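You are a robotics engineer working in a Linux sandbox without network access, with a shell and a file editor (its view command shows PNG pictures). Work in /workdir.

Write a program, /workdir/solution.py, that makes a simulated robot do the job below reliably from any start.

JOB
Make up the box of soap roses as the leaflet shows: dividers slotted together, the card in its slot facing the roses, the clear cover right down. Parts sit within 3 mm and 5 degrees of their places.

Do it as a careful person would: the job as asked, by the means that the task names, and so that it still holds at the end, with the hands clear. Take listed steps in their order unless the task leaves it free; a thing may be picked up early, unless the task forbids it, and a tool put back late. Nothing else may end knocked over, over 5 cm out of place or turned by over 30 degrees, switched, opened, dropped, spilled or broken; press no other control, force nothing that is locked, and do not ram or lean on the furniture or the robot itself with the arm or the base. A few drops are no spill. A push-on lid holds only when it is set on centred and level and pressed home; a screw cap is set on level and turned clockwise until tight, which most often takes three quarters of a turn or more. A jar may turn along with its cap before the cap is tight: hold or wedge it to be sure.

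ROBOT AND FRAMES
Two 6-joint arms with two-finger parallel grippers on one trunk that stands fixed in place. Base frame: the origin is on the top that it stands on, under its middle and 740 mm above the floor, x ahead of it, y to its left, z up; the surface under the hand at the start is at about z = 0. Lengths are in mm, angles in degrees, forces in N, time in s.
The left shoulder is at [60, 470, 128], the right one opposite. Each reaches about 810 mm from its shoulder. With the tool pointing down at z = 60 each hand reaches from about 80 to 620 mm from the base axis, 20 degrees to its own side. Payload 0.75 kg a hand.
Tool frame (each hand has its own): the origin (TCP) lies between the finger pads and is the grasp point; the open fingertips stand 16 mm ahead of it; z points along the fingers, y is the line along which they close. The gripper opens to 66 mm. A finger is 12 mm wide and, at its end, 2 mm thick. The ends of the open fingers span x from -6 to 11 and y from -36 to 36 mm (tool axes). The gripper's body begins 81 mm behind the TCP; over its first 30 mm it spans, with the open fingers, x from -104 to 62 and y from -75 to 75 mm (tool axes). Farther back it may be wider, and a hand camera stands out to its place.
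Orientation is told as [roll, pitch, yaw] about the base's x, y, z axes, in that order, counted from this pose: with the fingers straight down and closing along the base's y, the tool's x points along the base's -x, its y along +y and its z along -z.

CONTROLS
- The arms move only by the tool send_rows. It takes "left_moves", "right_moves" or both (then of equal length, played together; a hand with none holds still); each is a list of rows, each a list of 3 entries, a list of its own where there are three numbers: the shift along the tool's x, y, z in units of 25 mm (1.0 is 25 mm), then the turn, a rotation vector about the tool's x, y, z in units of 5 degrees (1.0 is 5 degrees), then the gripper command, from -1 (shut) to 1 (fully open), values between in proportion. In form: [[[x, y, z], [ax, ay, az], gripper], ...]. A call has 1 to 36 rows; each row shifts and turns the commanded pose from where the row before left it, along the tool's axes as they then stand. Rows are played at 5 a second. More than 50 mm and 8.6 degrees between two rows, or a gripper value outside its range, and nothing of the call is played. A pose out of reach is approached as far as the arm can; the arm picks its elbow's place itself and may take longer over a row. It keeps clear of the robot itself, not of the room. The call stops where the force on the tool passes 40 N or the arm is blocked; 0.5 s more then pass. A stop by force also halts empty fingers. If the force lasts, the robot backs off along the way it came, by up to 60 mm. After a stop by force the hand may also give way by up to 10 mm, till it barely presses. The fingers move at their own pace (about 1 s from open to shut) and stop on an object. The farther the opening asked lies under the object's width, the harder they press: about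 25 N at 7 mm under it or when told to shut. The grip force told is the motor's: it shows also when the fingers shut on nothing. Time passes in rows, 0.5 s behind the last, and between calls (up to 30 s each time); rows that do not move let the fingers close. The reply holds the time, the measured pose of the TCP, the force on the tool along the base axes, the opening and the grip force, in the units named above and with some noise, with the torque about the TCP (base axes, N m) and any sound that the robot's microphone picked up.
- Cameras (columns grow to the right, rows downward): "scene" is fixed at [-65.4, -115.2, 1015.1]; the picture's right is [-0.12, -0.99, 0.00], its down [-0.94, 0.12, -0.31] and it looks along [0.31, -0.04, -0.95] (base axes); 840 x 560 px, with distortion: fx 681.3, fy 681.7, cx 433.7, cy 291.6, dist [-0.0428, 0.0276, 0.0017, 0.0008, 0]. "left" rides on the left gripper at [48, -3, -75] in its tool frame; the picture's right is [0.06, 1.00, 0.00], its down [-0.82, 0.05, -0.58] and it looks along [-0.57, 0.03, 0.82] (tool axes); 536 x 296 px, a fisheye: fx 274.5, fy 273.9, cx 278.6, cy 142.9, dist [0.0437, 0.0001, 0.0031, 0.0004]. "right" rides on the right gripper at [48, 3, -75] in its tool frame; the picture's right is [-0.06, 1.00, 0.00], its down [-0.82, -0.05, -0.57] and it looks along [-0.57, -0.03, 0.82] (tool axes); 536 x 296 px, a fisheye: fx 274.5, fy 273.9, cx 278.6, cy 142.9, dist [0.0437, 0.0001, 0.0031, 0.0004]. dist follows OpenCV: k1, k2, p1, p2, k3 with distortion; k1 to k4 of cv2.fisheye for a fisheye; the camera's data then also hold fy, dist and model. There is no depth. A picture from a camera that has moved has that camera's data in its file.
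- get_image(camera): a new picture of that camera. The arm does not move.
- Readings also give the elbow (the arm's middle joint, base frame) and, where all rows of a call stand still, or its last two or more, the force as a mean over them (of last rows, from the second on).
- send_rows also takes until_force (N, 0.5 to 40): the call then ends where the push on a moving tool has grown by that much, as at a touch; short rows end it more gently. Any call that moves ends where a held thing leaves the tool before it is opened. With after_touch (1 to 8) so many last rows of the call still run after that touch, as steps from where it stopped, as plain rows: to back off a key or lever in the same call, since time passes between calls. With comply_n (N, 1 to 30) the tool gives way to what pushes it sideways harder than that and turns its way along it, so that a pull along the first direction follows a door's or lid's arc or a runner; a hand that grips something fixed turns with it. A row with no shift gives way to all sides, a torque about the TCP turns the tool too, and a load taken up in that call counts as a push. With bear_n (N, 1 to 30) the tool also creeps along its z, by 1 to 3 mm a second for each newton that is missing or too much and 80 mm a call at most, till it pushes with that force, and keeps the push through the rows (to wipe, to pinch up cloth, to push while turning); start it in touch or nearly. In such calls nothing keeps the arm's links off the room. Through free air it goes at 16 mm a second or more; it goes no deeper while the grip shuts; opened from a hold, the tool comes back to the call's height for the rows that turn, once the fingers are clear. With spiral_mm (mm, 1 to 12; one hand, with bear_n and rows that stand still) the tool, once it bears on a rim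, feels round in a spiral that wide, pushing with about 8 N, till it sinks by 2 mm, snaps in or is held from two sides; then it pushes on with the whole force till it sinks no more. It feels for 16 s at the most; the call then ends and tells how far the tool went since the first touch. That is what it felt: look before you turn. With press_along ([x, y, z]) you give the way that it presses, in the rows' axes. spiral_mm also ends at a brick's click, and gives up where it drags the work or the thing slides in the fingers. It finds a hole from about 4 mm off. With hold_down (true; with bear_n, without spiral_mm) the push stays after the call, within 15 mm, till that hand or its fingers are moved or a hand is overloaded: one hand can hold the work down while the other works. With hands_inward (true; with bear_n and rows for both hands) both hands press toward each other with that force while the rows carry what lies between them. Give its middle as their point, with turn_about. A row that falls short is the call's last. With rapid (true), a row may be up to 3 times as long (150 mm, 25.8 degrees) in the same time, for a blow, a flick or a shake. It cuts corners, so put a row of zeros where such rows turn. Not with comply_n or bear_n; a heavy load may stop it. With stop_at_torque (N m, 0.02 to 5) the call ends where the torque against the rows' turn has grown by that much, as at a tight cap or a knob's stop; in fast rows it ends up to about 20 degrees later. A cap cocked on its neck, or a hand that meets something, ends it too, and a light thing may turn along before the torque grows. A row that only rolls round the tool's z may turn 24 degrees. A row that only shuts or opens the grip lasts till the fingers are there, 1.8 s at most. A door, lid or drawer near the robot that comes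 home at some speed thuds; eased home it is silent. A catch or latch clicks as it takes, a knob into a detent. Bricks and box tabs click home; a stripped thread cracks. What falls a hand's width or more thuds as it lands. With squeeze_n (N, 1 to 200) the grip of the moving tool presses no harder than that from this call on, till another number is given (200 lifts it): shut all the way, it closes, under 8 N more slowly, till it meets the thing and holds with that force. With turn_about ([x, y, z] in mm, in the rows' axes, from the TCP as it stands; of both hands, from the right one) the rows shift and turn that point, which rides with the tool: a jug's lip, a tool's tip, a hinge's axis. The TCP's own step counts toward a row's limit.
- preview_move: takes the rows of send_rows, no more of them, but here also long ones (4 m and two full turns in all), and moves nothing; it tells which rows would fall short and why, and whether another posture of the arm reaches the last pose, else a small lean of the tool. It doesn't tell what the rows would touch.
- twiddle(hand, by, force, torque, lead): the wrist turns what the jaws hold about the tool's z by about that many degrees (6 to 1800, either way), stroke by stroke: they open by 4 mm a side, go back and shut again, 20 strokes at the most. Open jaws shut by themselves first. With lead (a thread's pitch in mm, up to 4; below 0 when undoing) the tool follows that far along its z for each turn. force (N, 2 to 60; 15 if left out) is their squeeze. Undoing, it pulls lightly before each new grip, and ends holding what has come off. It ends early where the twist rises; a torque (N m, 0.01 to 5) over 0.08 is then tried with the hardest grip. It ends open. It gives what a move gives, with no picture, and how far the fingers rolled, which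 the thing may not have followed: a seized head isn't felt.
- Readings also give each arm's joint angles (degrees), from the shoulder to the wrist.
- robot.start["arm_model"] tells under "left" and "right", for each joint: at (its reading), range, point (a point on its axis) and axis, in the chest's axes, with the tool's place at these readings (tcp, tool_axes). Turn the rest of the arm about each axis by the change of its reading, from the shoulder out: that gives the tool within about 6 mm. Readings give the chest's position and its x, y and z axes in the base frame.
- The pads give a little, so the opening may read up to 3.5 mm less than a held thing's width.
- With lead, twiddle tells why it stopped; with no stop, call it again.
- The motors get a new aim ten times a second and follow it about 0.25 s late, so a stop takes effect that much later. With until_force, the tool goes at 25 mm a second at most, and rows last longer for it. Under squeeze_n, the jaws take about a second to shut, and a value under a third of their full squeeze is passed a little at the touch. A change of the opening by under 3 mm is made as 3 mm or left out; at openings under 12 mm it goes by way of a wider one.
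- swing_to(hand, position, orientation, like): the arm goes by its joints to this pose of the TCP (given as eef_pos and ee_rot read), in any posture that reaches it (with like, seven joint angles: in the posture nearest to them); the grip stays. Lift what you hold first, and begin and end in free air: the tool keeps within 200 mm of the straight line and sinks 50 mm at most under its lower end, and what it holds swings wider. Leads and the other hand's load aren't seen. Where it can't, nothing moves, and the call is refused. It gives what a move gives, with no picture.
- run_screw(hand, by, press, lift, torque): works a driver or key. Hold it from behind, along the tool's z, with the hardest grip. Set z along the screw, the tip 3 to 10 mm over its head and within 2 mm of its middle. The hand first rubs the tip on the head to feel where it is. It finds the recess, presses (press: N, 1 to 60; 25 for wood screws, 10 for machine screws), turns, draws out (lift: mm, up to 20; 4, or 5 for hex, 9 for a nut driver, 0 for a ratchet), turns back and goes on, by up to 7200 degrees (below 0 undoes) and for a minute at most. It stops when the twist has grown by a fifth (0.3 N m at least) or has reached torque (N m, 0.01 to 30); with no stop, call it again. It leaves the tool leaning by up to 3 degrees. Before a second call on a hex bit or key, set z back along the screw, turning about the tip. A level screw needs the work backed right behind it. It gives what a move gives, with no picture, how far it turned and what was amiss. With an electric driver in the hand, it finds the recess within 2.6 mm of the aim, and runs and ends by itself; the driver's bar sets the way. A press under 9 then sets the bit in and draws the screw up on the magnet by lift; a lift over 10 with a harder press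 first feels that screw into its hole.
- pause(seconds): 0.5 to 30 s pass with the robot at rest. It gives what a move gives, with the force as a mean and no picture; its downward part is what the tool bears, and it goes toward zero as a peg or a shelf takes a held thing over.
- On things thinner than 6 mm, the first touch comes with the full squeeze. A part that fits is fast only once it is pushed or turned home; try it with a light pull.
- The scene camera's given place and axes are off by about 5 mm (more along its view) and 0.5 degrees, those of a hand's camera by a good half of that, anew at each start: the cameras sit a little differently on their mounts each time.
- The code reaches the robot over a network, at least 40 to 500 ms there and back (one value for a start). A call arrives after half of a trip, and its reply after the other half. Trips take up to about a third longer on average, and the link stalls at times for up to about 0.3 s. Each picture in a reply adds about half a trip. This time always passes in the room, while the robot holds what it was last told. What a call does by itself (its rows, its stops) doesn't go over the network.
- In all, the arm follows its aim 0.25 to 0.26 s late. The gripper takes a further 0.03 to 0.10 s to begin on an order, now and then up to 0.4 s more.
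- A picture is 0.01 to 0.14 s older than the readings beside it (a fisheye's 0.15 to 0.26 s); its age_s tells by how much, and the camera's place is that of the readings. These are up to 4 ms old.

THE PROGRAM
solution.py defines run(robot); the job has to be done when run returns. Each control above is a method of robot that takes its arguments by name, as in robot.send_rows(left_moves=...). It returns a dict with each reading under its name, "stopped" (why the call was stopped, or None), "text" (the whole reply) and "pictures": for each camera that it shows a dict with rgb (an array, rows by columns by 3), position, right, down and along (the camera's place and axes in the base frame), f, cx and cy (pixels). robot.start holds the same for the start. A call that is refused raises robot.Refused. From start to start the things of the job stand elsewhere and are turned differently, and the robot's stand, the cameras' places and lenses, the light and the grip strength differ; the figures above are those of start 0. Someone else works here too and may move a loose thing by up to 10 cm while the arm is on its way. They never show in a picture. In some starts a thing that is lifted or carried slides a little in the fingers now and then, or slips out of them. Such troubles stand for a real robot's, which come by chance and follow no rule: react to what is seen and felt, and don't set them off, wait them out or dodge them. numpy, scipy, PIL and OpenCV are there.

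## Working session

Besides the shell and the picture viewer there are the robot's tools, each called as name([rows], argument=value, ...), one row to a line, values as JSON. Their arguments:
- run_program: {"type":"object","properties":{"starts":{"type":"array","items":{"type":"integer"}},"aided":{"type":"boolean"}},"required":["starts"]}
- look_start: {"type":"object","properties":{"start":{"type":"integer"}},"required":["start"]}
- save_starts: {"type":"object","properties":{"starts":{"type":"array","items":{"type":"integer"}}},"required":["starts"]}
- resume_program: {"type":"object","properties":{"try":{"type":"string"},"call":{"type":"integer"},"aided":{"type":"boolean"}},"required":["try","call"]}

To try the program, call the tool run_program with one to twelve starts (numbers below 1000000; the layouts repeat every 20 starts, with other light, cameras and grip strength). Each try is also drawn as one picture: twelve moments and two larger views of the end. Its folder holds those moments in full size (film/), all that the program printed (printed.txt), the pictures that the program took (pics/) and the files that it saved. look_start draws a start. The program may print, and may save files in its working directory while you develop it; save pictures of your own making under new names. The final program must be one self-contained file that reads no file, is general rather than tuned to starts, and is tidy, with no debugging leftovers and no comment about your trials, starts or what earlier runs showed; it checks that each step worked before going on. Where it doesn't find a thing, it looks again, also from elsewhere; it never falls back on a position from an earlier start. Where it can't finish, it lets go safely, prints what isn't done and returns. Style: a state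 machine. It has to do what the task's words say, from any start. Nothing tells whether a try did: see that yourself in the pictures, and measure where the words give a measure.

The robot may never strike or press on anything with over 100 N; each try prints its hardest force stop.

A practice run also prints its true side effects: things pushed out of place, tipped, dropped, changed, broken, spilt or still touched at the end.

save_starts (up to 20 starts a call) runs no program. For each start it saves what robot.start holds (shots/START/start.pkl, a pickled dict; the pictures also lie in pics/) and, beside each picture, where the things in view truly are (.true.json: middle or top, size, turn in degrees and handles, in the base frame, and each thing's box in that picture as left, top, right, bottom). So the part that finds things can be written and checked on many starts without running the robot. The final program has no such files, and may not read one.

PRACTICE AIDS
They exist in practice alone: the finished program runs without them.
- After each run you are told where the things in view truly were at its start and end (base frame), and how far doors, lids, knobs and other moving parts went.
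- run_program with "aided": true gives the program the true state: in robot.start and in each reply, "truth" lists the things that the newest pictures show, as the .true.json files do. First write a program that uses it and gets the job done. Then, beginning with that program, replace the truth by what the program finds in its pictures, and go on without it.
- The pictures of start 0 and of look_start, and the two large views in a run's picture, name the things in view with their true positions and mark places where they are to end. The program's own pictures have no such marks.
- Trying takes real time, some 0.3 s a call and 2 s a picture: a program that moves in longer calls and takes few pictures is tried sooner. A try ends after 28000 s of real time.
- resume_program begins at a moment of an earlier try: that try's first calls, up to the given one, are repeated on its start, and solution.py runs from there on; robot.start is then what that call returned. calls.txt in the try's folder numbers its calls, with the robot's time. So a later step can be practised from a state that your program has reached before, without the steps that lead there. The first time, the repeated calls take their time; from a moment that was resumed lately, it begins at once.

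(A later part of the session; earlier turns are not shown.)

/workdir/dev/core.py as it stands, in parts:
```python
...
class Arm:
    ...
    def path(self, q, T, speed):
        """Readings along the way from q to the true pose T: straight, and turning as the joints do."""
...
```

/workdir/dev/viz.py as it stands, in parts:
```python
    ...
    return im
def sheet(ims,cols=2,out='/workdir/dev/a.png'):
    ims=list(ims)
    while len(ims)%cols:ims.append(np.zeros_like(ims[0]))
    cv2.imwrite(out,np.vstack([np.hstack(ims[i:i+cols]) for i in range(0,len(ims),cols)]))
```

run_program(starts=[208,209,210,211,212,213,214,215,216,217,218,219], aided=false)

```text
start 208: the program ran to its end; ended at 1186 s after 515 calls; force stops 0; side effects: none; picture: runs/025_start208/film.png
truly, at the start (base frame, mm): gift tray middle [222.0, -41.0, 27.0], turned -171.0 degrees; long divider middle [396.0, -44.0, 23.0], turned -91.0 degrees; short divider middle [353.0, 107.0, 23.0], turned -1.0 degrees; short divider middle [354.0, 157.0, 23.0], turned -1.0 degrees; pink soap rose middle [198.0, 109.0, 30.0], turned -91.0 degrees; purple soap rose middle [199.0, 179.0, 29.0], turned -41.0 degrees; pink soap rose middle [201.0, 249.0, 30.0], turned 9.0 degrees; purple soap rose middle [271.0, 248.0, 29.0], turned 59.0 degrees; pink soap rose middle [406.0, 246.0, 30.0], turned 109.0 degrees; purple soap rose middle [339.0, 247.0, 29.0], turned 159.0 degrees; message card middle [392.0, -258.0, 38.0], turned -91.0 degrees; clear cover middle [208.0, -290.0, 52.0], turned -5.0 degrees; kraft stock box middle [638.0, 304.0, 23.0], turned -88.0 degrees; kraft stock box middle [638.0, 396.0, 23.0], turned -94.0 degrees; kraft stock box middle [638.0, 488.0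, 23.0], turned -87.0 degrees; soap rose leaflet middle [560.0, -80.0, 133.0], turned -92.0 degrees
truly, at the end (base frame, mm): gift tray middle [222.0, -42.0, 27.0], turned -171.0 degrees; long divider middle [221.0, -39.0, 33.0], turned 9.0 degrees; short divider middle [252.0, -35.0, 33.0], turned -81.0 degrees; short divider middle [190.0, -44.0, 33.0], turned -81.0 degrees; pink soap rose middle [287.0, -60.0, 40.0], turned -21.0 degrees; purple soap rose middle [225.0, -70.0, 39.0], turned -152.0 degrees; pink soap rose middle [163.0, -80.0, 39.0], turned 159.0 degrees; purple soap rose middle [279.0, 3.0, 39.0], turned 115.0 degrees; pink soap rose middle [216.0, -8.0, 40.0], turned 73.0 degrees; purple soap rose middle [154.0, -18.0, 39.0], turned 127.0 degrees; message card middle [232.0, -106.0, 48.0], turned -172.0 degrees; clear cover middle [221.0, -43.0, 62.0], turned 9.0 degrees
The box is made up.

start 209: the program ran to its end; ended at 1013 s after 478 calls; force stops 0; side effects: none; picture: runs/025_start209/film.png
truly, at the start (base frame, mm): gift tray middle [317.0, -156.0, 27.0], turned -88.0 degrees; long divider middle [464.0, -151.0, 23.0], turned -88.0 degrees; short divider middle [414.0, -2.0, 23.0], turned 2.0 degrees; short divider middle [413.0, 48.0, 23.0], turned 2.0 degrees; pink soap rose middle [260.0, -7.0, 30.0], turned -88.0 degrees; purple soap rose middle [257.0, 62.0, 29.0], turned -38.0 degrees; pink soap rose middle [255.0, 132.0, 30.0], turned 12.0 degrees; purple soap rose middle [325.0, 135.0, 29.0], turned 62.0 degrees; pink soap rose middle [460.0, 139.0, 30.0], turned 112.0 degrees; purple soap rose middle [393.0, 137.0, 29.0], turned 162.0 degrees; message card middle [470.0, -366.0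, 38.0], turned -88.0 degrees; clear cover middle [308.0, -395.0, 52.0], turned -175.0 degrees; soap rose board middle [359.0, -154.0, 9.0], turned -88.0 degrees; soap rose leaflet middle [620.0, -150.0, 133.0], turned -90.0 degrees
truly, at the end (base frame, mm): gift tray middle [318.0, -156.0, 27.0], turned -88.0 degrees; long divider middle [315.0, -156.0, 33.0], turned 92.0 degrees; short divider middle [314.0, -124.0, 33.0], turned 3.0 degrees; short divider middle [316.0, -187.0, 33.0], turned 2.0 degrees; pink soap rose middle [284.0, -156.0, 40.0], turned -40.0 degrees; purple soap rose middle [286.0, -220.0, 39.0], turned -23.0 degrees; pink soap rose middle [343.0, -92.0, 40.0], turned 60.0 degrees; purple soap rose middle [280.0, -94.0, 39.0], turned 18.0 degrees; pink soap rose middle [349.0, -218.0, 40.0], turned -114.0 degrees; purple soap rose middle [347.0, -154.0, 39.0], turned -45.0 degrees; message card middle [383.0, -153.0, 48.0], turned -88.0 degrees; clear cover middle [318.0, -156.0, 62.0], turned 93.0 degrees; soap rose board middle [359.0, -155.0, 9.0], turned -88.0 degrees
The box is made up.

start 210: the program ran to its end; ended at 1148 s after 481 calls; force stops 0; side effects: none; picture: runs/025_start210/film.png
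truly, at the start (base frame, mm): gift tray middle [273.0, -123.0, 27.0], turned -19.0 degrees; long divider middle [448.0, -75.0, 23.0], turned -90.0 degrees; short divider middle [402.0, 75.0, 23.0], turned 0.0 degrees; short divider middle [402.0, 125.0, 23.0], turned 0.0 degrees; pink soap rose middle [247.0, 75.0, 30.0], turned -90.0 degrees; purple soap rose middle [247.0, 145.0, 29.0], turned -40.0 degrees; pink soap rose middle [247.0, 215.0, 30.0], turned 10.0 degrees; purple soap rose middle [317.0, 215.0, 29.0], turned 60.0 degrees; pink soap rose middle [452.0, 215.0, 30.0], turned 110.0 degrees; purple soap rose middle [385.0, 215.0, 29.0], turned 160.0 degrees; message card middle [446.0, -290.0, 38.0], turned -90.0 degrees; clear cover middle [298.0, -361.0, 52.0], turned -177.0 degrees; soap rose board middle [343.0, -75.0, 9.0], turned -90.0 degrees; soap rose leaflet middle [611.0, -36.0, 133.0], turned -89.0 degrees; kraft stock box middle [688.0, 304.0, 23.0], turned -88.0 degrees; kraft stock box middle [688.0, 396.0, 23.0], turned -94.0 degrees
truly, at the end (base frame, mm): gift tray middle [273.0, -124.0, 27.0], turned -19.0 degrees; long divider middle [272.0, -127.0, 33.0], turned -19.0 degrees; short divider middle [242.0, -117.0, 33.0], turned -108.0 degrees; short divider middle [302.0, -137.0, 33.0], turned -108.0 degrees; pink soap rose middle [342.0, -116.0, 40.0], turned 71.0 degrees; purple soap rose middle [282.0, -97.0, 39.0], turned -87.0 degrees; pink soap rose middle [222.0, -76.0, 40.0], turned -53.0 degrees; purple soap rose middle [202.0, -137.0, 39.0], turned 177.0 degrees; pink soap rose middle [262.0, -156.0, 40.0], turned -136.0 degrees; purple soap rose middle [322.0, -178.0, 39.0], turned -172.0 degrees; message card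 middle [293.0, -64.0, 48.0], turned -19.0 degrees; clear cover middle [274.0, -125.0, 62.0], turned 162.0 degrees
The box is made up.

start 211: the program ran to its end; ended at 1896 s after 773 calls; force stops 0; side effects: none; picture: runs/025_start211/film.png
truly, at the start (base frame, mm): gift tray middle [311.0, -246.0, 27.0], turned -4.0 degrees; long divider middle [457.0, -147.0, 23.0], turned -90.0 degrees; short divider middle [412.0, 3.0, 23.0], turned 0.0 degrees; short divider middle [412.0, 53.0, 23.0], turned 0.0 degrees; pink soap rose middle [257.0, 3.0, 30.0], turned -90.0 degrees; purple soap rose middle [257.0, 73.0, 29.0], turned -40.0 degrees; pink soap rose middle [257.0, 143.0, 30.0], turned 10.0 degrees; purple soap rose middle [327.0, 143.0, 29.0], turned 60.0 degrees; pink soap rose middle [462.0, 143.0, 30.0], turned 110.0 degrees; purple soap rose middle [395.0, 143.0, 29.0], turned 160.0 degrees; message card middle [456.0, -362.0, 38.0], turned -90.0 degrees; clear cover middle [316.0, -451.0, 52.0], turned 171.0 degrees; soap rose board middle [352.0, -147.0, 9.0], turned -90.0 degrees; soap rose leaflet middle [606.0, -143.0, 133.0], turned -91.0 degrees; kraft stock box middle [688.0, 204.0, 23.0], turned -88.0 degrees; kraft stock box middle [688.0, 296.0, 23.0], turned -94.0 degrees
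truly, at the end (base frame, mm): gift tray middle [259.0, -291.0, 64.0], turned 81.0 degrees; long divider middle [262.0, -289.0, 70.0], turned -99.0 degrees; short divider middle [258.0, -318.0, 82.0], turned 171.0 degrees; short divider middle [266.0, -260.0, 58.0], turned -9.0 degrees; pink soap rose middle [229.0, -333.0, 96.0], turned 131.0 degrees; purple soap rose middle [264.0, -279.0, 110.0], turned -75.0 degrees; pink soap rose middle [242.0, -217.0, 49.0], turned 73.0 degrees; purple soap rose middle [233.0, -275.0, 73.0], turned 84.0 degrees; pink soap rose middle [296.0, -284.0, 72.0], turned -81.0 degrees; purple soap rose middle [305.0, -226.0, 49.0], turned -147.0 degrees; message card middle [196.0, -272.0, 83.0], turned 81.0 degrees; clear cover middle [316.0, -453.0, 52.0], turned 171.0 degrees; soap rose board middle [352.0, -148.0, 9.0], turned -90.0 degrees
Not done: purple rose 1, cover (the tray is not where it should be).

start 212: the program ran to its end; ended at 967 s after 516 calls; force stops 0; side effects: none; picture: runs/025_start212/film.png
truly, at the start (base frame, mm): gift tray middle [260.0, -139.0, 27.0], turned -16.0 degrees; long divider middle [442.0, -141.0, 23.0], turned -91.0 degrees; short divider middle [401.0, 10.0, 23.0], turned -1.0 degrees; short divider middle [402.0, 60.0, 23.0], turned -1.0 degrees; pink soap rose middle [246.0, 14.0, 30.0], turned -91.0 degrees; purple soap rose middle [248.0, 84.0, 29.0], turned -41.0 degrees; pink soap rose middle [250.0, 154.0, 30.0], turned 9.0 degrees; purple soap rose middle [320.0, 152.0, 29.0], turned 59.0 degrees; pink soap rose middle [455.0, 149.0, 30.0], turned 109.0 degrees; purple soap rose middle [388.0, 151.0, 29.0], turned 159.0 degrees; message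 card middle [435.0, -356.0, 38.0], turned -91.0 degrees; clear cover middle [296.0, -421.0, 52.0], turned -146.0 degrees; soap rose board middle [337.0, -138.0, 9.0], turned -91.0 degrees; soap rose leaflet middle [609.0, -159.0, 133.0], turned -90.0 degrees; kraft stock box middle [688.0, 204.0, 23.0], turned -88.0 degrees; kraft stock box middle [688.0, 296.0, 23.0], turned -94.0 degrees
truly, at the end (base frame, mm): gift tray middle [266.0, -136.0, 27.0], turned -17.0 degrees; long divider middle [266.0, -139.0, 33.0], turned 163.0 degrees; short divider middle [296.0, -148.0, 33.0], turned 73.0 degrees; short divider middle [235.0, -130.0, 33.0], turned -107.0 degrees; pink soap rose middle [336.0, -127.0, 40.0], turned -65.0 degrees; purple soap rose middle [317.0, -187.0, 39.0], turned 2.0 degrees; pink soap rose middle [215.0, -89.0, 39.0], turned -52.0 degrees; purple soap rose middle [275.0, -108.0, 39.0], turned -18.0 degrees; pink soap rose middle [257.0, -170.0, 40.0], turned 134.0 degrees; purple soap rose middle [195.0, -151.0, 39.0], turned 13.0 degrees; message card middle [286.0, -76.0, 48.0], turned -18.0 degrees; clear cover middle [266.0, -137.0, 62.0], turned 163.0 degrees; soap rose board middle [338.0, -138.0, 9.0], turned -91.0 degrees
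The box is made up.

start 213: the program ran to its end; ended at 1148 s after 603 calls; force stops 0; side effects: none; picture: runs/025_start213/film.png
truly, at the start (base frame, mm): gift tray middle [293.0, -189.0, 27.0], turned -88.0 degrees; long divider middle [462.0, -158.0, 23.0], turned -88.0 degrees; short divider middle [412.0, -9.0, 23.0], turned 2.0 degrees; short divider middle [410.0, 41.0, 23.0], turned 2.0 degrees; pink soap rose middle [257.0, -15.0, 30.0], turned -88.0 degrees; purple soap rose middle [254.0, 55.0, 29.0], turned -38.0 degrees; pink soap rose middle [252.0, 125.0, 30.0], turned 12.0 degrees; purple soap rose middle [322.0, 128.0, 29.0], turned 62.0 degrees; pink soap rose middle [457.0, 132.0, 30.0], turned 112.0 degrees; purple soap rose middle [390.0, 130.0, 29.0], turned 162.0 degrees; message card middle [468.0, -373.0, 38.0], turned -88.0 degrees; clear cover middle [319.0, -472.0, 52.0], turned -125.0 degrees; soap rose board middle [357.0, -161.0, 9.0], turned -88.0 degrees; soap rose leaflet middle [622.0, -110.0, 133.0], turned -89.0 degrees; kraft stock box middle [688.0, 204.0, 23.0], turned -88.0 degrees
truly, at the end (base frame, mm): gift tray middle [295.0, -191.0, 27.0], turned -89.0 degrees; long divider middle [292.0, -191.0, 33.0], turned 91.0 degrees; short divider middle [292.0, -222.0, 33.0], turned 1.0 degrees; short divider middle [291.0, -160.0, 33.0], turned -179.0 degrees; pink soap rose middle [261.0, -192.0, 40.0], turned 46.0 degrees; purple soap rose middle [261.0, -254.0, 39.0], turned -8.0 degrees; pink soap rose middle [322.0, -128.0, 40.0], turned 60.0 degrees; purple soap rose middle [323.0, -191.0, 39.0], turned -148.0 degrees; pink soap rose middle [324.0, -253.0, 40.0], turned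 -119.0 degrees; purple soap rose middle [260.0, -129.0, 39.0], turned -59.0 degrees; message card middle [359.0, -191.0, 48.0], turned -89.0 degrees; clear cover middle [295.0, -192.0, 62.0], turned 90.0 degrees; soap rose board middle [357.0, -162.0, 9.0], turned -88.0 degrees
The box is made up.

start 214: the program ran to its end; ended at 1096 s after 488 calls; force stops 0; side effects: none; picture: runs/025_start214/film.png
truly, at the start (base frame, mm): gift tray middle [282.0, -201.0, 27.0], turned 27.0 degrees; long divider middle [458.0, -168.0, 23.0], turned -89.0 degrees; short divider middle [411.0, -18.0, 23.0], turned 1.0 degrees; short divider middle [410.0, 32.0, 23.0], turned 1.0 degrees; pink soap rose middle [256.0, -20.0, 30.0], turned -89.0 degrees; purple soap rose middle [255.0, 50.0, 29.0], turned -39.0 degrees; pink soap rose middle [254.0, 120.0, 30.0], turned 11.0 degrees; purple soap rose middle [324.0, 121.0, 29.0], turned 61.0 degrees; pink soap rose middle [460.0, 137.0, 30.0], turned 7.0 degrees; purple soap rose middle [392.0, 121.0, 29.0], turned 161.0 degrees; message card middle [459.0, -383.0, 38.0], turned -89.0 degrees; clear cover middle [331.0, -404.0, 52.0], turned 1.0 degrees; soap rose board middle [353.0, -169.0, 9.0], turned -89.0 degrees; soap rose leaflet middle [611.0, -131.0, 133.0], turned -90.0 degrees; kraft stock box middle [688.0, 204.0, 23.0], turned -88.0 degrees; kraft stock box middle [688.0, 296.0, 23.0], turned -94.0 degrees
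truly, at the end (base frame, mm): gift tray middle [285.0, -204.0, 27.0], turned 27.0 degrees; long divider middle [286.0, -207.0, 33.0], turned -153.0 degrees; short divider middle [315.0, -193.0, 33.0], turned 117.0 degrees; short divider middle [259.0, -222.0, 33.0], turned -63.0 degrees; pink soap rose middle [301.0, -235.0, 40.0], turned -13.0 degrees; purple soap rose middle [271.0, -178.0, 39.0], turned 117.0 degrees; pink soap rose middle [216.0, -207.0, 39.0], turned 177.0 degrees; purple soap rose middle [246.0, -264.0, 39.0], turned 43.0 degrees; pink soap rose middle [327.0, -150.0, 39.0], turned -3.0 degrees; purple soap rose middle [357.0, -207.0, 39.0], turned 145.0 degrees; message card middle [256.0, -145.0, 48.0], turned 27.0 degrees; clear cover middle [286.0, -205.0, 62.0], turned 27.0 degrees; soap rose board middle [352.0, -169.0, 9.0], turned -89.0 degrees
The box is made up.

start 215: the program ran to its end; ended at 997 s after 515 calls; force stops 0; side effects: none; picture: runs/025_start215/film.png
truly, at the start (base frame, mm): gift tray middle [224.0, -132.0, 27.0], turned -149.0 degrees; long divider middle [411.0, -110.0, 23.0], turned -89.0 degrees; short divider middle [364.0, 39.0, 23.0], turned 1.0 degrees; short divider middle [363.0, 89.0, 23.0], turned 1.0 degrees; pink soap rose middle [209.0, 37.0, 30.0], turned -89.0 degrees; purple soap rose middle [208.0, 107.0, 29.0], turned -39.0 degrees; pink soap rose middle [207.0, 177.0, 30.0], turned 11.0 degrees; purple soap rose middle [277.0, 178.0, 29.0], turned 61.0 degrees; pink soap rose middle [412.0, 180.0, 30.0], turned 111.0 degrees; purple soap rose middle [345.0, 179.0, 29.0], turned 161.0 degrees; message card middle [412.0, -325.0, 38.0], turned -89.0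 degrees; clear cover middle [283.0, -347.0, 52.0], turned 1.0 degrees; soap rose board middle [306.0, -112.0, 9.0], turned -89.0 degrees; soap rose leaflet middle [567.0, -148.0, 133.0], turned -91.0 degrees; kraft stock box middle [638.0, 254.0, 23.0], turned -88.0 degrees; kraft stock box middle [638.0, 346.0, 23.0], turned -94.0 degrees
truly, at the end (base frame, mm): gift tray middle [226.0, -132.0, 27.0], turned -148.0 degrees; long divider middle [224.0, -129.0, 33.0], turned -148.0 degrees; short divider middle [198.0, -146.0, 33.0], turned -58.0 degrees; short divider middle [251.0, -113.0, 33.0], turned -58.0 degrees; pink soap rose middle [295.0, -123.0, 40.0], turned -102.0 degrees; purple soap rose middle [154.0, -134.0, 39.0], turned -127.0 degrees; pink soap rose middle [208.0, -102.0, 40.0], turned -92.0 degrees; purple soap rose middle [241.0, -155.0, 39.0], turned -147.0 degrees; pink soap rose middle [188.0, -190.0, 39.0], turned 96.0 degrees; purple soap rose middle [261.0, -69.0, 39.0], turned 62.0 degrees; message card middle [260.0, -185.0, 48.0], turned -148.0 degrees; clear cover middle [226.0, -132.0, 62.0], turned 32.0 degrees; soap rose board middle [306.0, -112.0, 9.0], turned -89.0 degrees
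The box is made up.

start 216: the program ran to its end; ended at 1082 s after 465 calls; force stops 0; side effects: none; picture: runs/025_start216/film.png
truly, at the start (base frame, mm): gift tray middle [277.0, -76.0, 27.0], turned -178.0 degrees; long divider middle [450.0, -99.0, 23.0], turned -89.0 degrees; short divider middle [403.0, 50.0, 23.0], turned 1.0 degrees; short divider middle [402.0, 100.0, 23.0], turned 1.0 degrees; pink soap rose middle [248.0, 48.0, 30.0], turned -89.0 degrees; purple soap rose middle [247.0, 118.0, 29.0], turned -39.0 degrees; pink soap rose middle [246.0, 188.0, 30.0], turned 11.0 degrees; purple soap rose middle [316.0, 189.0, 29.0], turned 61.0 degrees; pink soap rose middle [450.0, 191.0, 30.0], turned 111.0 degrees; purple soap rose middle [384.0, 190.0, 29.0], turned 161.0 degrees; message card middle [453.0, -314.0, 38.0], turned -89.0 degrees; clear cover middle [307.0, -422.0, 51.0], turned -37.0 degrees; soap rose board middle [345.0, -101.0, 9.0], turned -89.0 degrees; soap rose leaflet middle [603.0, -96.0, 133.0], turned -88.0 degrees; kraft stock box middle [688.0, 254.0, 23.0], turned -88.0 degrees; kraft stock box middle [688.0, 346.0, 23.0], turned -94.0 degrees
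truly, at the end (base frame, mm): gift tray middle [280.0, -79.0, 27.0], turned -177.0 degrees; long divider middle [280.0, -77.0, 33.0], turned -177.0 degrees; short divider middle [249.0, -79.0, 33.0], turned -87.0 degrees; short divider middle [311.0, -75.0, 33.0], turned -87.0 degrees; pink soap rose middle [343.0, -105.0, 40.0], turned 45.0 degrees; purple soap rose middle [283.0, -109.0, 39.0], turned 173.0 degrees; pink soap rose middle [218.0, -110.0, 39.0], turned -28.0 degrees; purple soap rose middle [341.0, -43.0, 39.0], turned -69.0 degrees; pink soap rose middle [277.0, -44.0, 40.0], turned -20.0 degrees; purple soap rose middle [214.0, -50.0, 39.0], turned -60.0 degrees; message card middle [284.0, -144.0, 48.0], turned -177.0 degrees; clear cover middle [281.0, -80.0, 62.0], turned 3.0 degrees; soap rose board middle [345.0, -100.0, 9.0], turned -89.0 degrees
The box is made up.

start 217: the program ran to its end; ended at 952 s after 496 calls; force stops 0; side effects: none; picture: runs/025_start217/film.png
truly, at the start (base frame, mm): gift tray middle [326.0, -192.0, 27.0], turned -72.0 degrees; long divider middle [453.0, -170.0, 23.0], turned -91.0 degrees; short divider middle [412.0, -19.0, 23.0], turned -1.0 degrees; short divider middle [413.0, 31.0, 23.0], turned -1.0 degrees; pink soap rose middle [257.0, -15.0, 30.0], turned -91.0 degrees; purple soap rose middle [259.0, 55.0, 29.0], turned -41.0 degrees; pink soap rose middle [260.0, 125.0, 30.0], turned 9.0 degrees; purple soap rose middle [330.0, 123.0, 29.0], turned 59.0 degrees; pink soap rose middle [465.0, 120.0, 30.0], turned 109.0 degrees; purple soap rose middle [398.0, 122.0, 29.0], turned 159.0 degrees; message card middle [446.0, -385.0, 38.0], turned -91.0 degrees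; clear cover middle [317.0, -401.0, 52.0], turned -1.0 degrees; soap rose board middle [348.0, -167.0, 9.0], turned -91.0 degrees; soap rose leaflet middle [611.0, -141.0, 133.0], turned -88.0 degrees; kraft stock box middle [688.0, 204.0, 23.0], turned -88.0 degrees
truly, at the end (base frame, mm): gift tray middle [328.0, -188.0, 27.0], turned -72.0 degrees; long divider middle [325.0, -190.0, 33.0], turned 108.0 degrees; short divider middle [316.0, -159.0, 33.0], turned 18.0 degrees; short divider middle [334.0, -219.0, 33.0], turned 18.0 degrees; pink soap rose middle [375.0, -240.0, 40.0], turned -120.0 degrees; purple soap rose middle [275.0, -140.0, 39.0], turned -80.0 degrees; pink soap rose middle [335.0, -120.0, 40.0], turned 75.0 degrees; purple soap rose middle [354.0, -179.0, 39.0], turned -136.0 degrees; pink soap rose middle [295.0, -199.0, 40.0], turned -99.0 degrees; purple soap rose middle [315.0, -259.0, 39.0], turned 133.0 degrees; message card middle [389.0, -168.0, 48.0], turned -71.0 degrees; clear cover middle [329.0, -189.0, 62.0], turned -72.0 degrees; soap rose board middle [348.0, -167.0, 9.0], turned -91.0 degrees
The box is made up.

start 218: the program ran to its end; ended at 1349 s after 634 calls; force stops 0; side effects: none; picture: runs/025_start218/film.png
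truly, at the start (base frame, mm): gift tray middle [327.0, -168.0, 27.0], turned -93.0 degrees; long divider middle [456.0, -137.0, 23.0], turned -90.0 degrees; short divider middle [412.0, 14.0, 23.0], turned 0.0 degrees; short divider middle [413.0, 64.0, 23.0], turned 0.0 degrees; pink soap rose middle [257.0, 15.0, 30.0], turned -90.0 degrees; purple soap rose middle [258.0, 85.0, 29.0], turned -40.0 degrees; pink soap rose middle [258.0, 155.0, 30.0], turned 10.0 degrees; purple soap rose middle [328.0, 154.0, 29.0], turned 60.0 degrees; pink soap rose middle [463.0, 153.0, 30.0], turned 110.0 degrees; purple soap rose middle [396.0, 154.0, 29.0], turned 160.0 degrees; message card middle [453.0, -352.0, 38.0], turned -90.0 degrees; clear cover middle [324.0, -371.0, 52.0], turned 0.0 degrees; soap rose board middle [351.0, -136.0, 9.0], turned -90.0 degrees; soap rose leaflet middle [613.0, -113.0, 133.0], turned -90.0 degrees; kraft stock box middle [688.0, 254.0, 23.0], turned -88.0 degrees
truly, at the end (base frame, mm): gift tray middle [329.0, -166.0, 27.0], turned -93.0 degrees; long divider middle [327.0, -166.0, 33.0], turned 87.0 degrees; short divider middle [328.0, -134.0, 33.0], turned -3.0 degrees; short divider middle [325.0, -197.0, 33.0], turned -3.0 degrees; pink soap rose middle [362.0, -104.0, 40.0], turned -52.0 degrees; purple soap rose middle [292.0, -227.0, 39.0], turned -64.0 degrees; pink soap rose middle [294.0, -163.0, 40.0], turned -37.0 degrees; purple soap rose middle [358.0, -168.0, 39.0], turned -153.0 degrees; pink soap rose middle [356.0, -230.0, 40.0], turned -123.0 degrees; purple soap rose middle [297.0, -101.0, 39.0], turned -157.0 degrees; message card middle [394.0, -169.0, 48.0], turned -92.0 degrees; clear cover middle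 [329.0, -166.0, 62.0], turned -92.0 degrees; soap rose board middle [351.0, -136.0, 9.0], turned -90.0 degrees
The box is made up.

start 219: the program ran to its end; ended at 1136 s after 518 calls; force stops 0; side effects: none; picture: runs/025_start219/film.png
truly, at the start (base frame, mm): gift tray middle [298.0, -150.0, 27.0], turned -90.0 degrees; long divider middle [445.0, -150.0, 23.0], turned -90.0 degrees; short divider middle [400.0, 0.0, 23.0], turned 0.0 degrees; short divider middle [400.0, 50.0, 23.0], turned 0.0 degrees; pink soap rose middle [245.0, 0.0, 30.0], turned -90.0 degrees; purple soap rose middle [245.0, 70.0, 29.0], turned -40.0 degrees; pink soap rose middle [245.0, 140.0, 30.0], turned 10.0 degrees; purple soap rose middle [315.0, 140.0, 29.0], turned 60.0 degrees; pink soap rose middle [450.0, 140.0, 30.0], turned 110.0 degrees; purple soap rose middle [383.0, 140.0, 29.0], turned 160.0 degrees; message card middle [444.0, -365.0, 38.0], turned -90.0 degrees; clear cover middle [294.0, -470.0, 52.0], turned -124.0 degrees; soap rose board middle [340.0, -150.0, 9.0], turned -90.0 degrees; soap rose leaflet middle [620.0, -220.0, 133.0], turned -90.0 degrees; kraft stock box middle [688.0, 204.0, 23.0], turned -88.0 degrees; kraft stock box middle [688.0, 296.0, 23.0], turned -94.0 degrees
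truly, at the end (base frame, mm): gift tray middle [305.0, -144.0, 27.0], turned -90.0 degrees; long divider middle [302.0, -144.0, 33.0], turned 90.0 degrees; short divider middle [302.0, -112.0, 33.0], turned 0.0 degrees; short divider middle [302.0, -175.0, 33.0], turned 0.0 degrees; pink soap rose middle [335.0, -80.0, 40.0], turned 45.0 degrees; purple soap rose middle [270.0, -207.0, 39.0], turned -42.0 degrees; pink soap rose middle [334.0, -205.0, 40.0], turned 55.0 degrees; purple soap rose middle [272.0, -82.0, 39.0], turned -150.0 degrees; pink soap rose middle [270.0, -144.0, 40.0], turned -24.0 degrees; purple soap rose middle [335.0, -144.0, 39.0], turned 146.0 degrees; message card middle [370.0, -144.0, 48.0], turned -90.0 degrees; clear cover middle [305.0, -144.0, 62.0], turned 90.0 degrees; soap rose board middle [340.0, -150.0, 9.0], turned -90.0 degrees
The box is made up.
```

View /workdir/runs/025_start211/film.png

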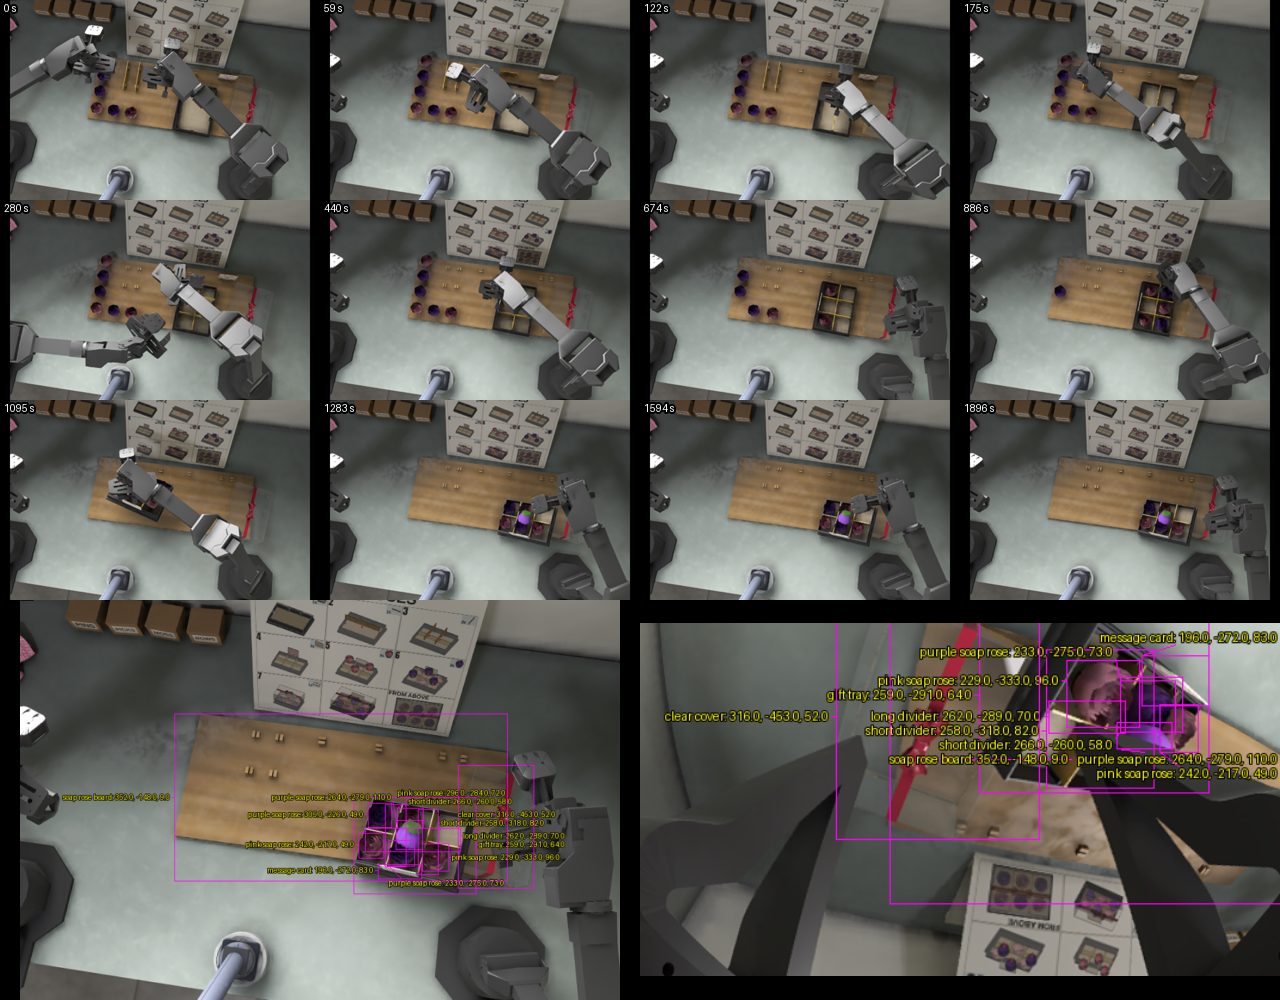

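```bash
cd /workdir && ls runs/025_start211 runs/025_start211/film; ls runs/025_start211/pics | wc -l; cat runs/025_start211/printed.txt; sed -n 1,5p runs/025_start211/calls.txt | cut -c1-300; grep -n -i "stop\|thud\|click" runs/025_start211/calls.txt | cut -c1-250 | head -30
```

```text
runs/025_start211:
calls.txt
film
film.png
pics
printed.txt
solution.py

runs/025_start211/film:
00_0s.png
01_59s.png
02_122s.png
03_175s.png
04_280s.png
05_440s.png
06_674s.png
07_886s.png
08_1095s.png
09_1283s.png
10_1594s.png
11_1896s.png
518
Not done: purple rose 1, cover (the tray is not where it should be).
1 0.1 s get_image
2 5.0 s send_rows
3 5.3 s get_image
4 9.1 s send_rows
5 9.3 s get_image
```

```bash
cd /workdir && awk '$2>860 && $2<1300' runs/025_start211/calls.txt | awk '{printf "%s:%s:%s ", $1,$2,substr($4,1,1)} END {print ""}'; ls runs/025_start211/pics | sed -n '1,6p'; ls runs/025_start211/pics | grep png | tr '\n' ' '; cat dev/pics.py
```

```text
407:863.5:s 408:863.7:g 409:865.4:s 410:866.7:s 411:867.8:s 412:869.0:s 413:869.2:g 414:870.9:s 415:872.6:s 416:874.5:s 417:876.2:s 418:877.7:s 419:879.9:s 420:882.0:s 421:883.7:s 422:885.9:s 423:886.1:g 424:893.7:s 425:897.0:s 426:897.2:g 427:901.4:s 428:901.6:g 429:903.1:s 430:904.4:s 431:906.5:s 432:908.5:s 433:910.4:s 434:913.5:s 435:913.7:g 436:917.1:s 437:919.2:s 438:920.7:s 439:922.0:s 440:923.8:s 441:926.0:s 442:927.7:s 443:933.1:s 444:941.4:s 445:941.6:g 446:945.2:s 447:945.4:g 448:947.1:s 449:949.2:s 450:951.0:s 451:953.1:s 452:956.2:s 453:956.4:g 454:962.3:s 455:962.5:g 456:964.3:s 457:964.5:g 458:966.5:s 459:968.5:s 460:970.4:s 461:972.2:s 462:973.5:s 463:974.6:s 464:975.9:s 465:977.2:s 466:978.8:s 467:980.1:s 468:982.2:s 469:983.9:s 470:990.7:s 471:990.9:g 472:994.8:s 473:995.0:g 474:999.4:s 475:1007.5:s 476:1007.8:g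 477:1012.4:s 478:1012.6:g 479:1019.0:s 480:1024.4:s 481:1024.6:g 482:1029.6:s 483:1035.2:s 484:1035.4:g 485:1039.0:s 486:1039.2:g 487:1044.0:s 488:1044.2:g 489:1050.2:s 490:1050.4:g 491:1053.7:s 492:1054.0:g 493:1058.9:s 494:1059.1:g 495:1064.0:s 496:1064.2:g 497:1067.8:s 498:1068.0:g 499:1073.7:s 500:1073.9:g 501:1081.2:s 502:1081.4:g 503:1089.1:s 504:1089.3:g 505:1095.1:s 506:1095.3:g 507:1101.5:s 508:1105.4:s 509:1105.6:g 510:1112.8:s 511:1113.0:g 512:1120.5:s 513:1120.7:g 514:1124.5:s 515:1124.7:g 516:1128.1:s 517:1130.6:s 518:1130.8:g 519:1138.1:s 520:1138.3:g 521:1141.7:s 522:1141.9:g 523:1146.2:s 524:1146.5:g 525:1150.7:s 526:1150.9:g 527:1155.4:s 528:1155.6:g 529:1163.7:s 530:1168.9:s 531:1169.1:g 532:1173.4:s 533:1173.6:g 534:1179.2:s 535:1185.0:s 536:1185.2:g 537:1188.9:s 538:1189.1:g 539:1193.8:s 540:1194.0:g 541:1199.1:s 542:1199.3:g 543:1202.8:s 544:1203.0:g 545:1210.6:s 546:1210.8:g 547:1214.4:s 548:1214.6:g 549:1217.0:s 550:1217.2:g 551:1225.9:s 552:1231.7:s 553:1231.9:g 554:1241.2:s 555:1242.1:s 556:1242.3:g 557:1246.5:s 558:1250.5:s 559:1250.7:g 560:1257.9:s 561:1258.1:g 562:1265.5:s 563:1265.7:g 564:1269.5:s 565:1269.7:g 566:1273.2:s 567:1275.7:s 568:1275.9:g 569:1283.1:s 570:1283.3:g 571:1286.5:s 572:1286.7:g 573:1293.5:s 574:1293.7:g 
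000_left.json
000_left.png
000_right.json
000_right.png
000_scene.json
000_scene.png
000_left.png 000_right.png 000_scene.png 001_left.png 004_left.png 006_left.png 007_right.png 010_right.png 013_right.png 016_right.png 018_right.png 021_right.png 023_right.png 026_right.png 029_right.png 032_right.png 036_left.png 038_left.png 041_left.png 044_left.png 048_right.png 051_right.png 053_right.png 061_right.png 065_left.png 066_right.png 069_left.png 070_right.png 079_left.png 084_left.png 085_right.png 091_left.png 092_right.png 096_right.png 098_right.png 110_right.png 115_left.png 116_right.png 121_left.png 122_right.png 127_left.png 133_left.png 134_right.png 140_left.png 141_right.png 145_right.png 147_right.png 154_right.png 159_left.png 160_right.png 162_left.png 163_right.png 168_left.png 175_left.png 176_right.png 181_left.png 182_right.png 187_right.png 189_right.png 196_right.png 200_left.png 201_right.png 203_left.png 204_right.png 211_left.png 215_left.png 216_right.png 223_left.png 224_right.png 227_left.png 228_right.png 239_left.png 244_left.png 245_right.png 250_left.png 251_right.png 255_right.png 257_right.png 261_right.png 267_right.png 270_right.png 272_right.png 285_right.png 289_left.png 291_left.png 298_left.png 309_right.png 311_right.png 324_right.png 326_right.png 329_right.png 340_right.png 343_left.png 346_left.png 354_left.png 365_right.png 367_right.png 377_right.png 379_right.png 385_right.png 396_right.png 399_right.png 402_right.png 408_right.png 410_right.png 412_right.png 423_right.png 427_left.png 429_left.png 436_left.png 447_right.png 449_right.png 456_right.png 458_right.png 463_right.png 473_right.png 477_left.png 479_left.png 486_left.png 497_right.png 499_right.png 505_right.png 507_right.png 509_right.png 524_right.png 526_right.png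 529_right.png 531_right.png 534_left.png 538_right.png 540_right.png 542_right.png 544_right.png 546_right.png 548_right.png 550_right.png 552_right.png 554_right.png 556_right.png 558_right.png 561_right.png 564_left.png 566_left.png 568_left.png 570_left.png 573_right.png 575_right.png 577_right.png 579_right.png 581_right.png 584_right.png 587_left.png 589_left.png 592_right.png 594_right.png 596_right.png 598_right.png 600_right.png 602_right.png 604_right.png 607_right.png 610_right.png 613_right.png 616_left.png 618_left.png 620_left.png 622_left.png 625_right.png 628_right.png 630_right.png 632_right.png 635_right.png 637_right.png 640_left.png 643_right.png 645_right.png 647_right.png 649_right.png 652_right.png 654_right.png 657_right.png 659_right.png 661_right.png 664_right.png 667_left.png 669_left.png 671_left.png 673_left.png 677_right.png 679_right.png 681_right.png 683_right.png 685_right.png 687_right.png 689_right.png 691_right.png 694_left.png 696_left.png 699_right.png 701_right.png 704_right.png 706_right.png 708_right.png 710_right.png 712_right.png 714_right.png 716_right.png 718_right.png 721_left.png 723_left.png 725_left.png 727_left.png 730_right.png 733_right.png 735_right.png 737_right.png 739_right.png 741_right.png 745_left.png 748_right.png 750_right.png 752_right.png 754_right.png 756_right.png 758_right.png 761_right.png 763_right.png 765_right.png 767_right.png 770_left.png 772_left.png 774_left.png 776_left.png 779_right.png 781_right.png 783_right.png 785_right.png 787_right.png 789_right.png 792_left.png 795_left.png 798_right.png 800_right.png 802_right.png 804_right.png 806_right.png 808_right.png 810_right.png 812_right.png 815_right.png 818_right.png 821_left.png 823_left.png 826_left.png 828_left.png 831_right.png 833_right.png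 835_right.png 837_right.png """python dev/pics.py RUNDIR cols scale calls...: plain pictures of the listed calls (a-b for ranges)."""
import sys;sys.path.insert(0,'/workdir/dev')
from replay import *
st,L=load('/workdir/runs/'+sys.argv[1]);s=float(sys.argv[3]);ims=[]
for a in sys.argv[4:]:
    lo,hi=map(int,a.split('-')) if '-' in a else (int(a),)*2
    for i in range(lo,min(hi,len(L))+1):
        for c,p in L[i-1][2]['pictures'].items():
            im=cv2.resize(cv2.imread(p['file']),(int(536*s),int(296*s)),interpolation=cv2.INTER_CUBIC);cv2.putText(im,f'{i}{c[0]}',(5,20),0,.7,(0,255,255),2);ims.append(im)
sheet(ims,int(sys.argv[2]))
```

```bash
cd /workdir && cat > dev/raw.py <<'E'
"""python dev/raw.py RUN cols scale lo hi: the pictures saved by the tool, by their file numbers."""
import sys,glob,os,cv2,numpy as np
run,cols,s,lo,hi=sys.argv[1],int(sys.argv[2]),float(sys.argv[3]),int(sys.argv[4]),int(sys.argv[5]);ims=[]
for f in sorted(glob.glob(f'/workdir/runs/{run}/pics/*.png')):
    b=os.path.basename(f);n=int(b.split('_')[0])
    if lo<=n<=hi and 'scene' not in b:
        im=cv2.resize(cv2.imread(f),(int(536*s),int(296*s)),interpolation=cv2.INTER_CUBIC);cv2.putText(im,b[:5],(5,20),0,.7,(0,255,255),2);ims.append(im)
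while len(ims)%cols:ims.append(ims[0]*0)
cv2.imwrite('/workdir/dev/a.png',np.vstack([np.hstack(ims[i:i+cols]) for i in range(0,len(ims),cols)]))
E
python dev/raw.py 025_start211 3 1 447 540; cat runs/025_start211/pics/524_right.json
```

```text
{"position": [301.7, -177.0, 163.2], "right": [0.9224, 0.3848, -0.033], "down": [0.3246, -0.7261, 0.6062], "along": [0.2093, -0.5699, -0.7946], "f": 274.5, "cx": 278.6, "cy": 142.9, "fy": 273.9, "dist": [0.0437, 0.0001, 0.0031, 0.0004], "model": "fisheye", "age_s": 0.205}
```

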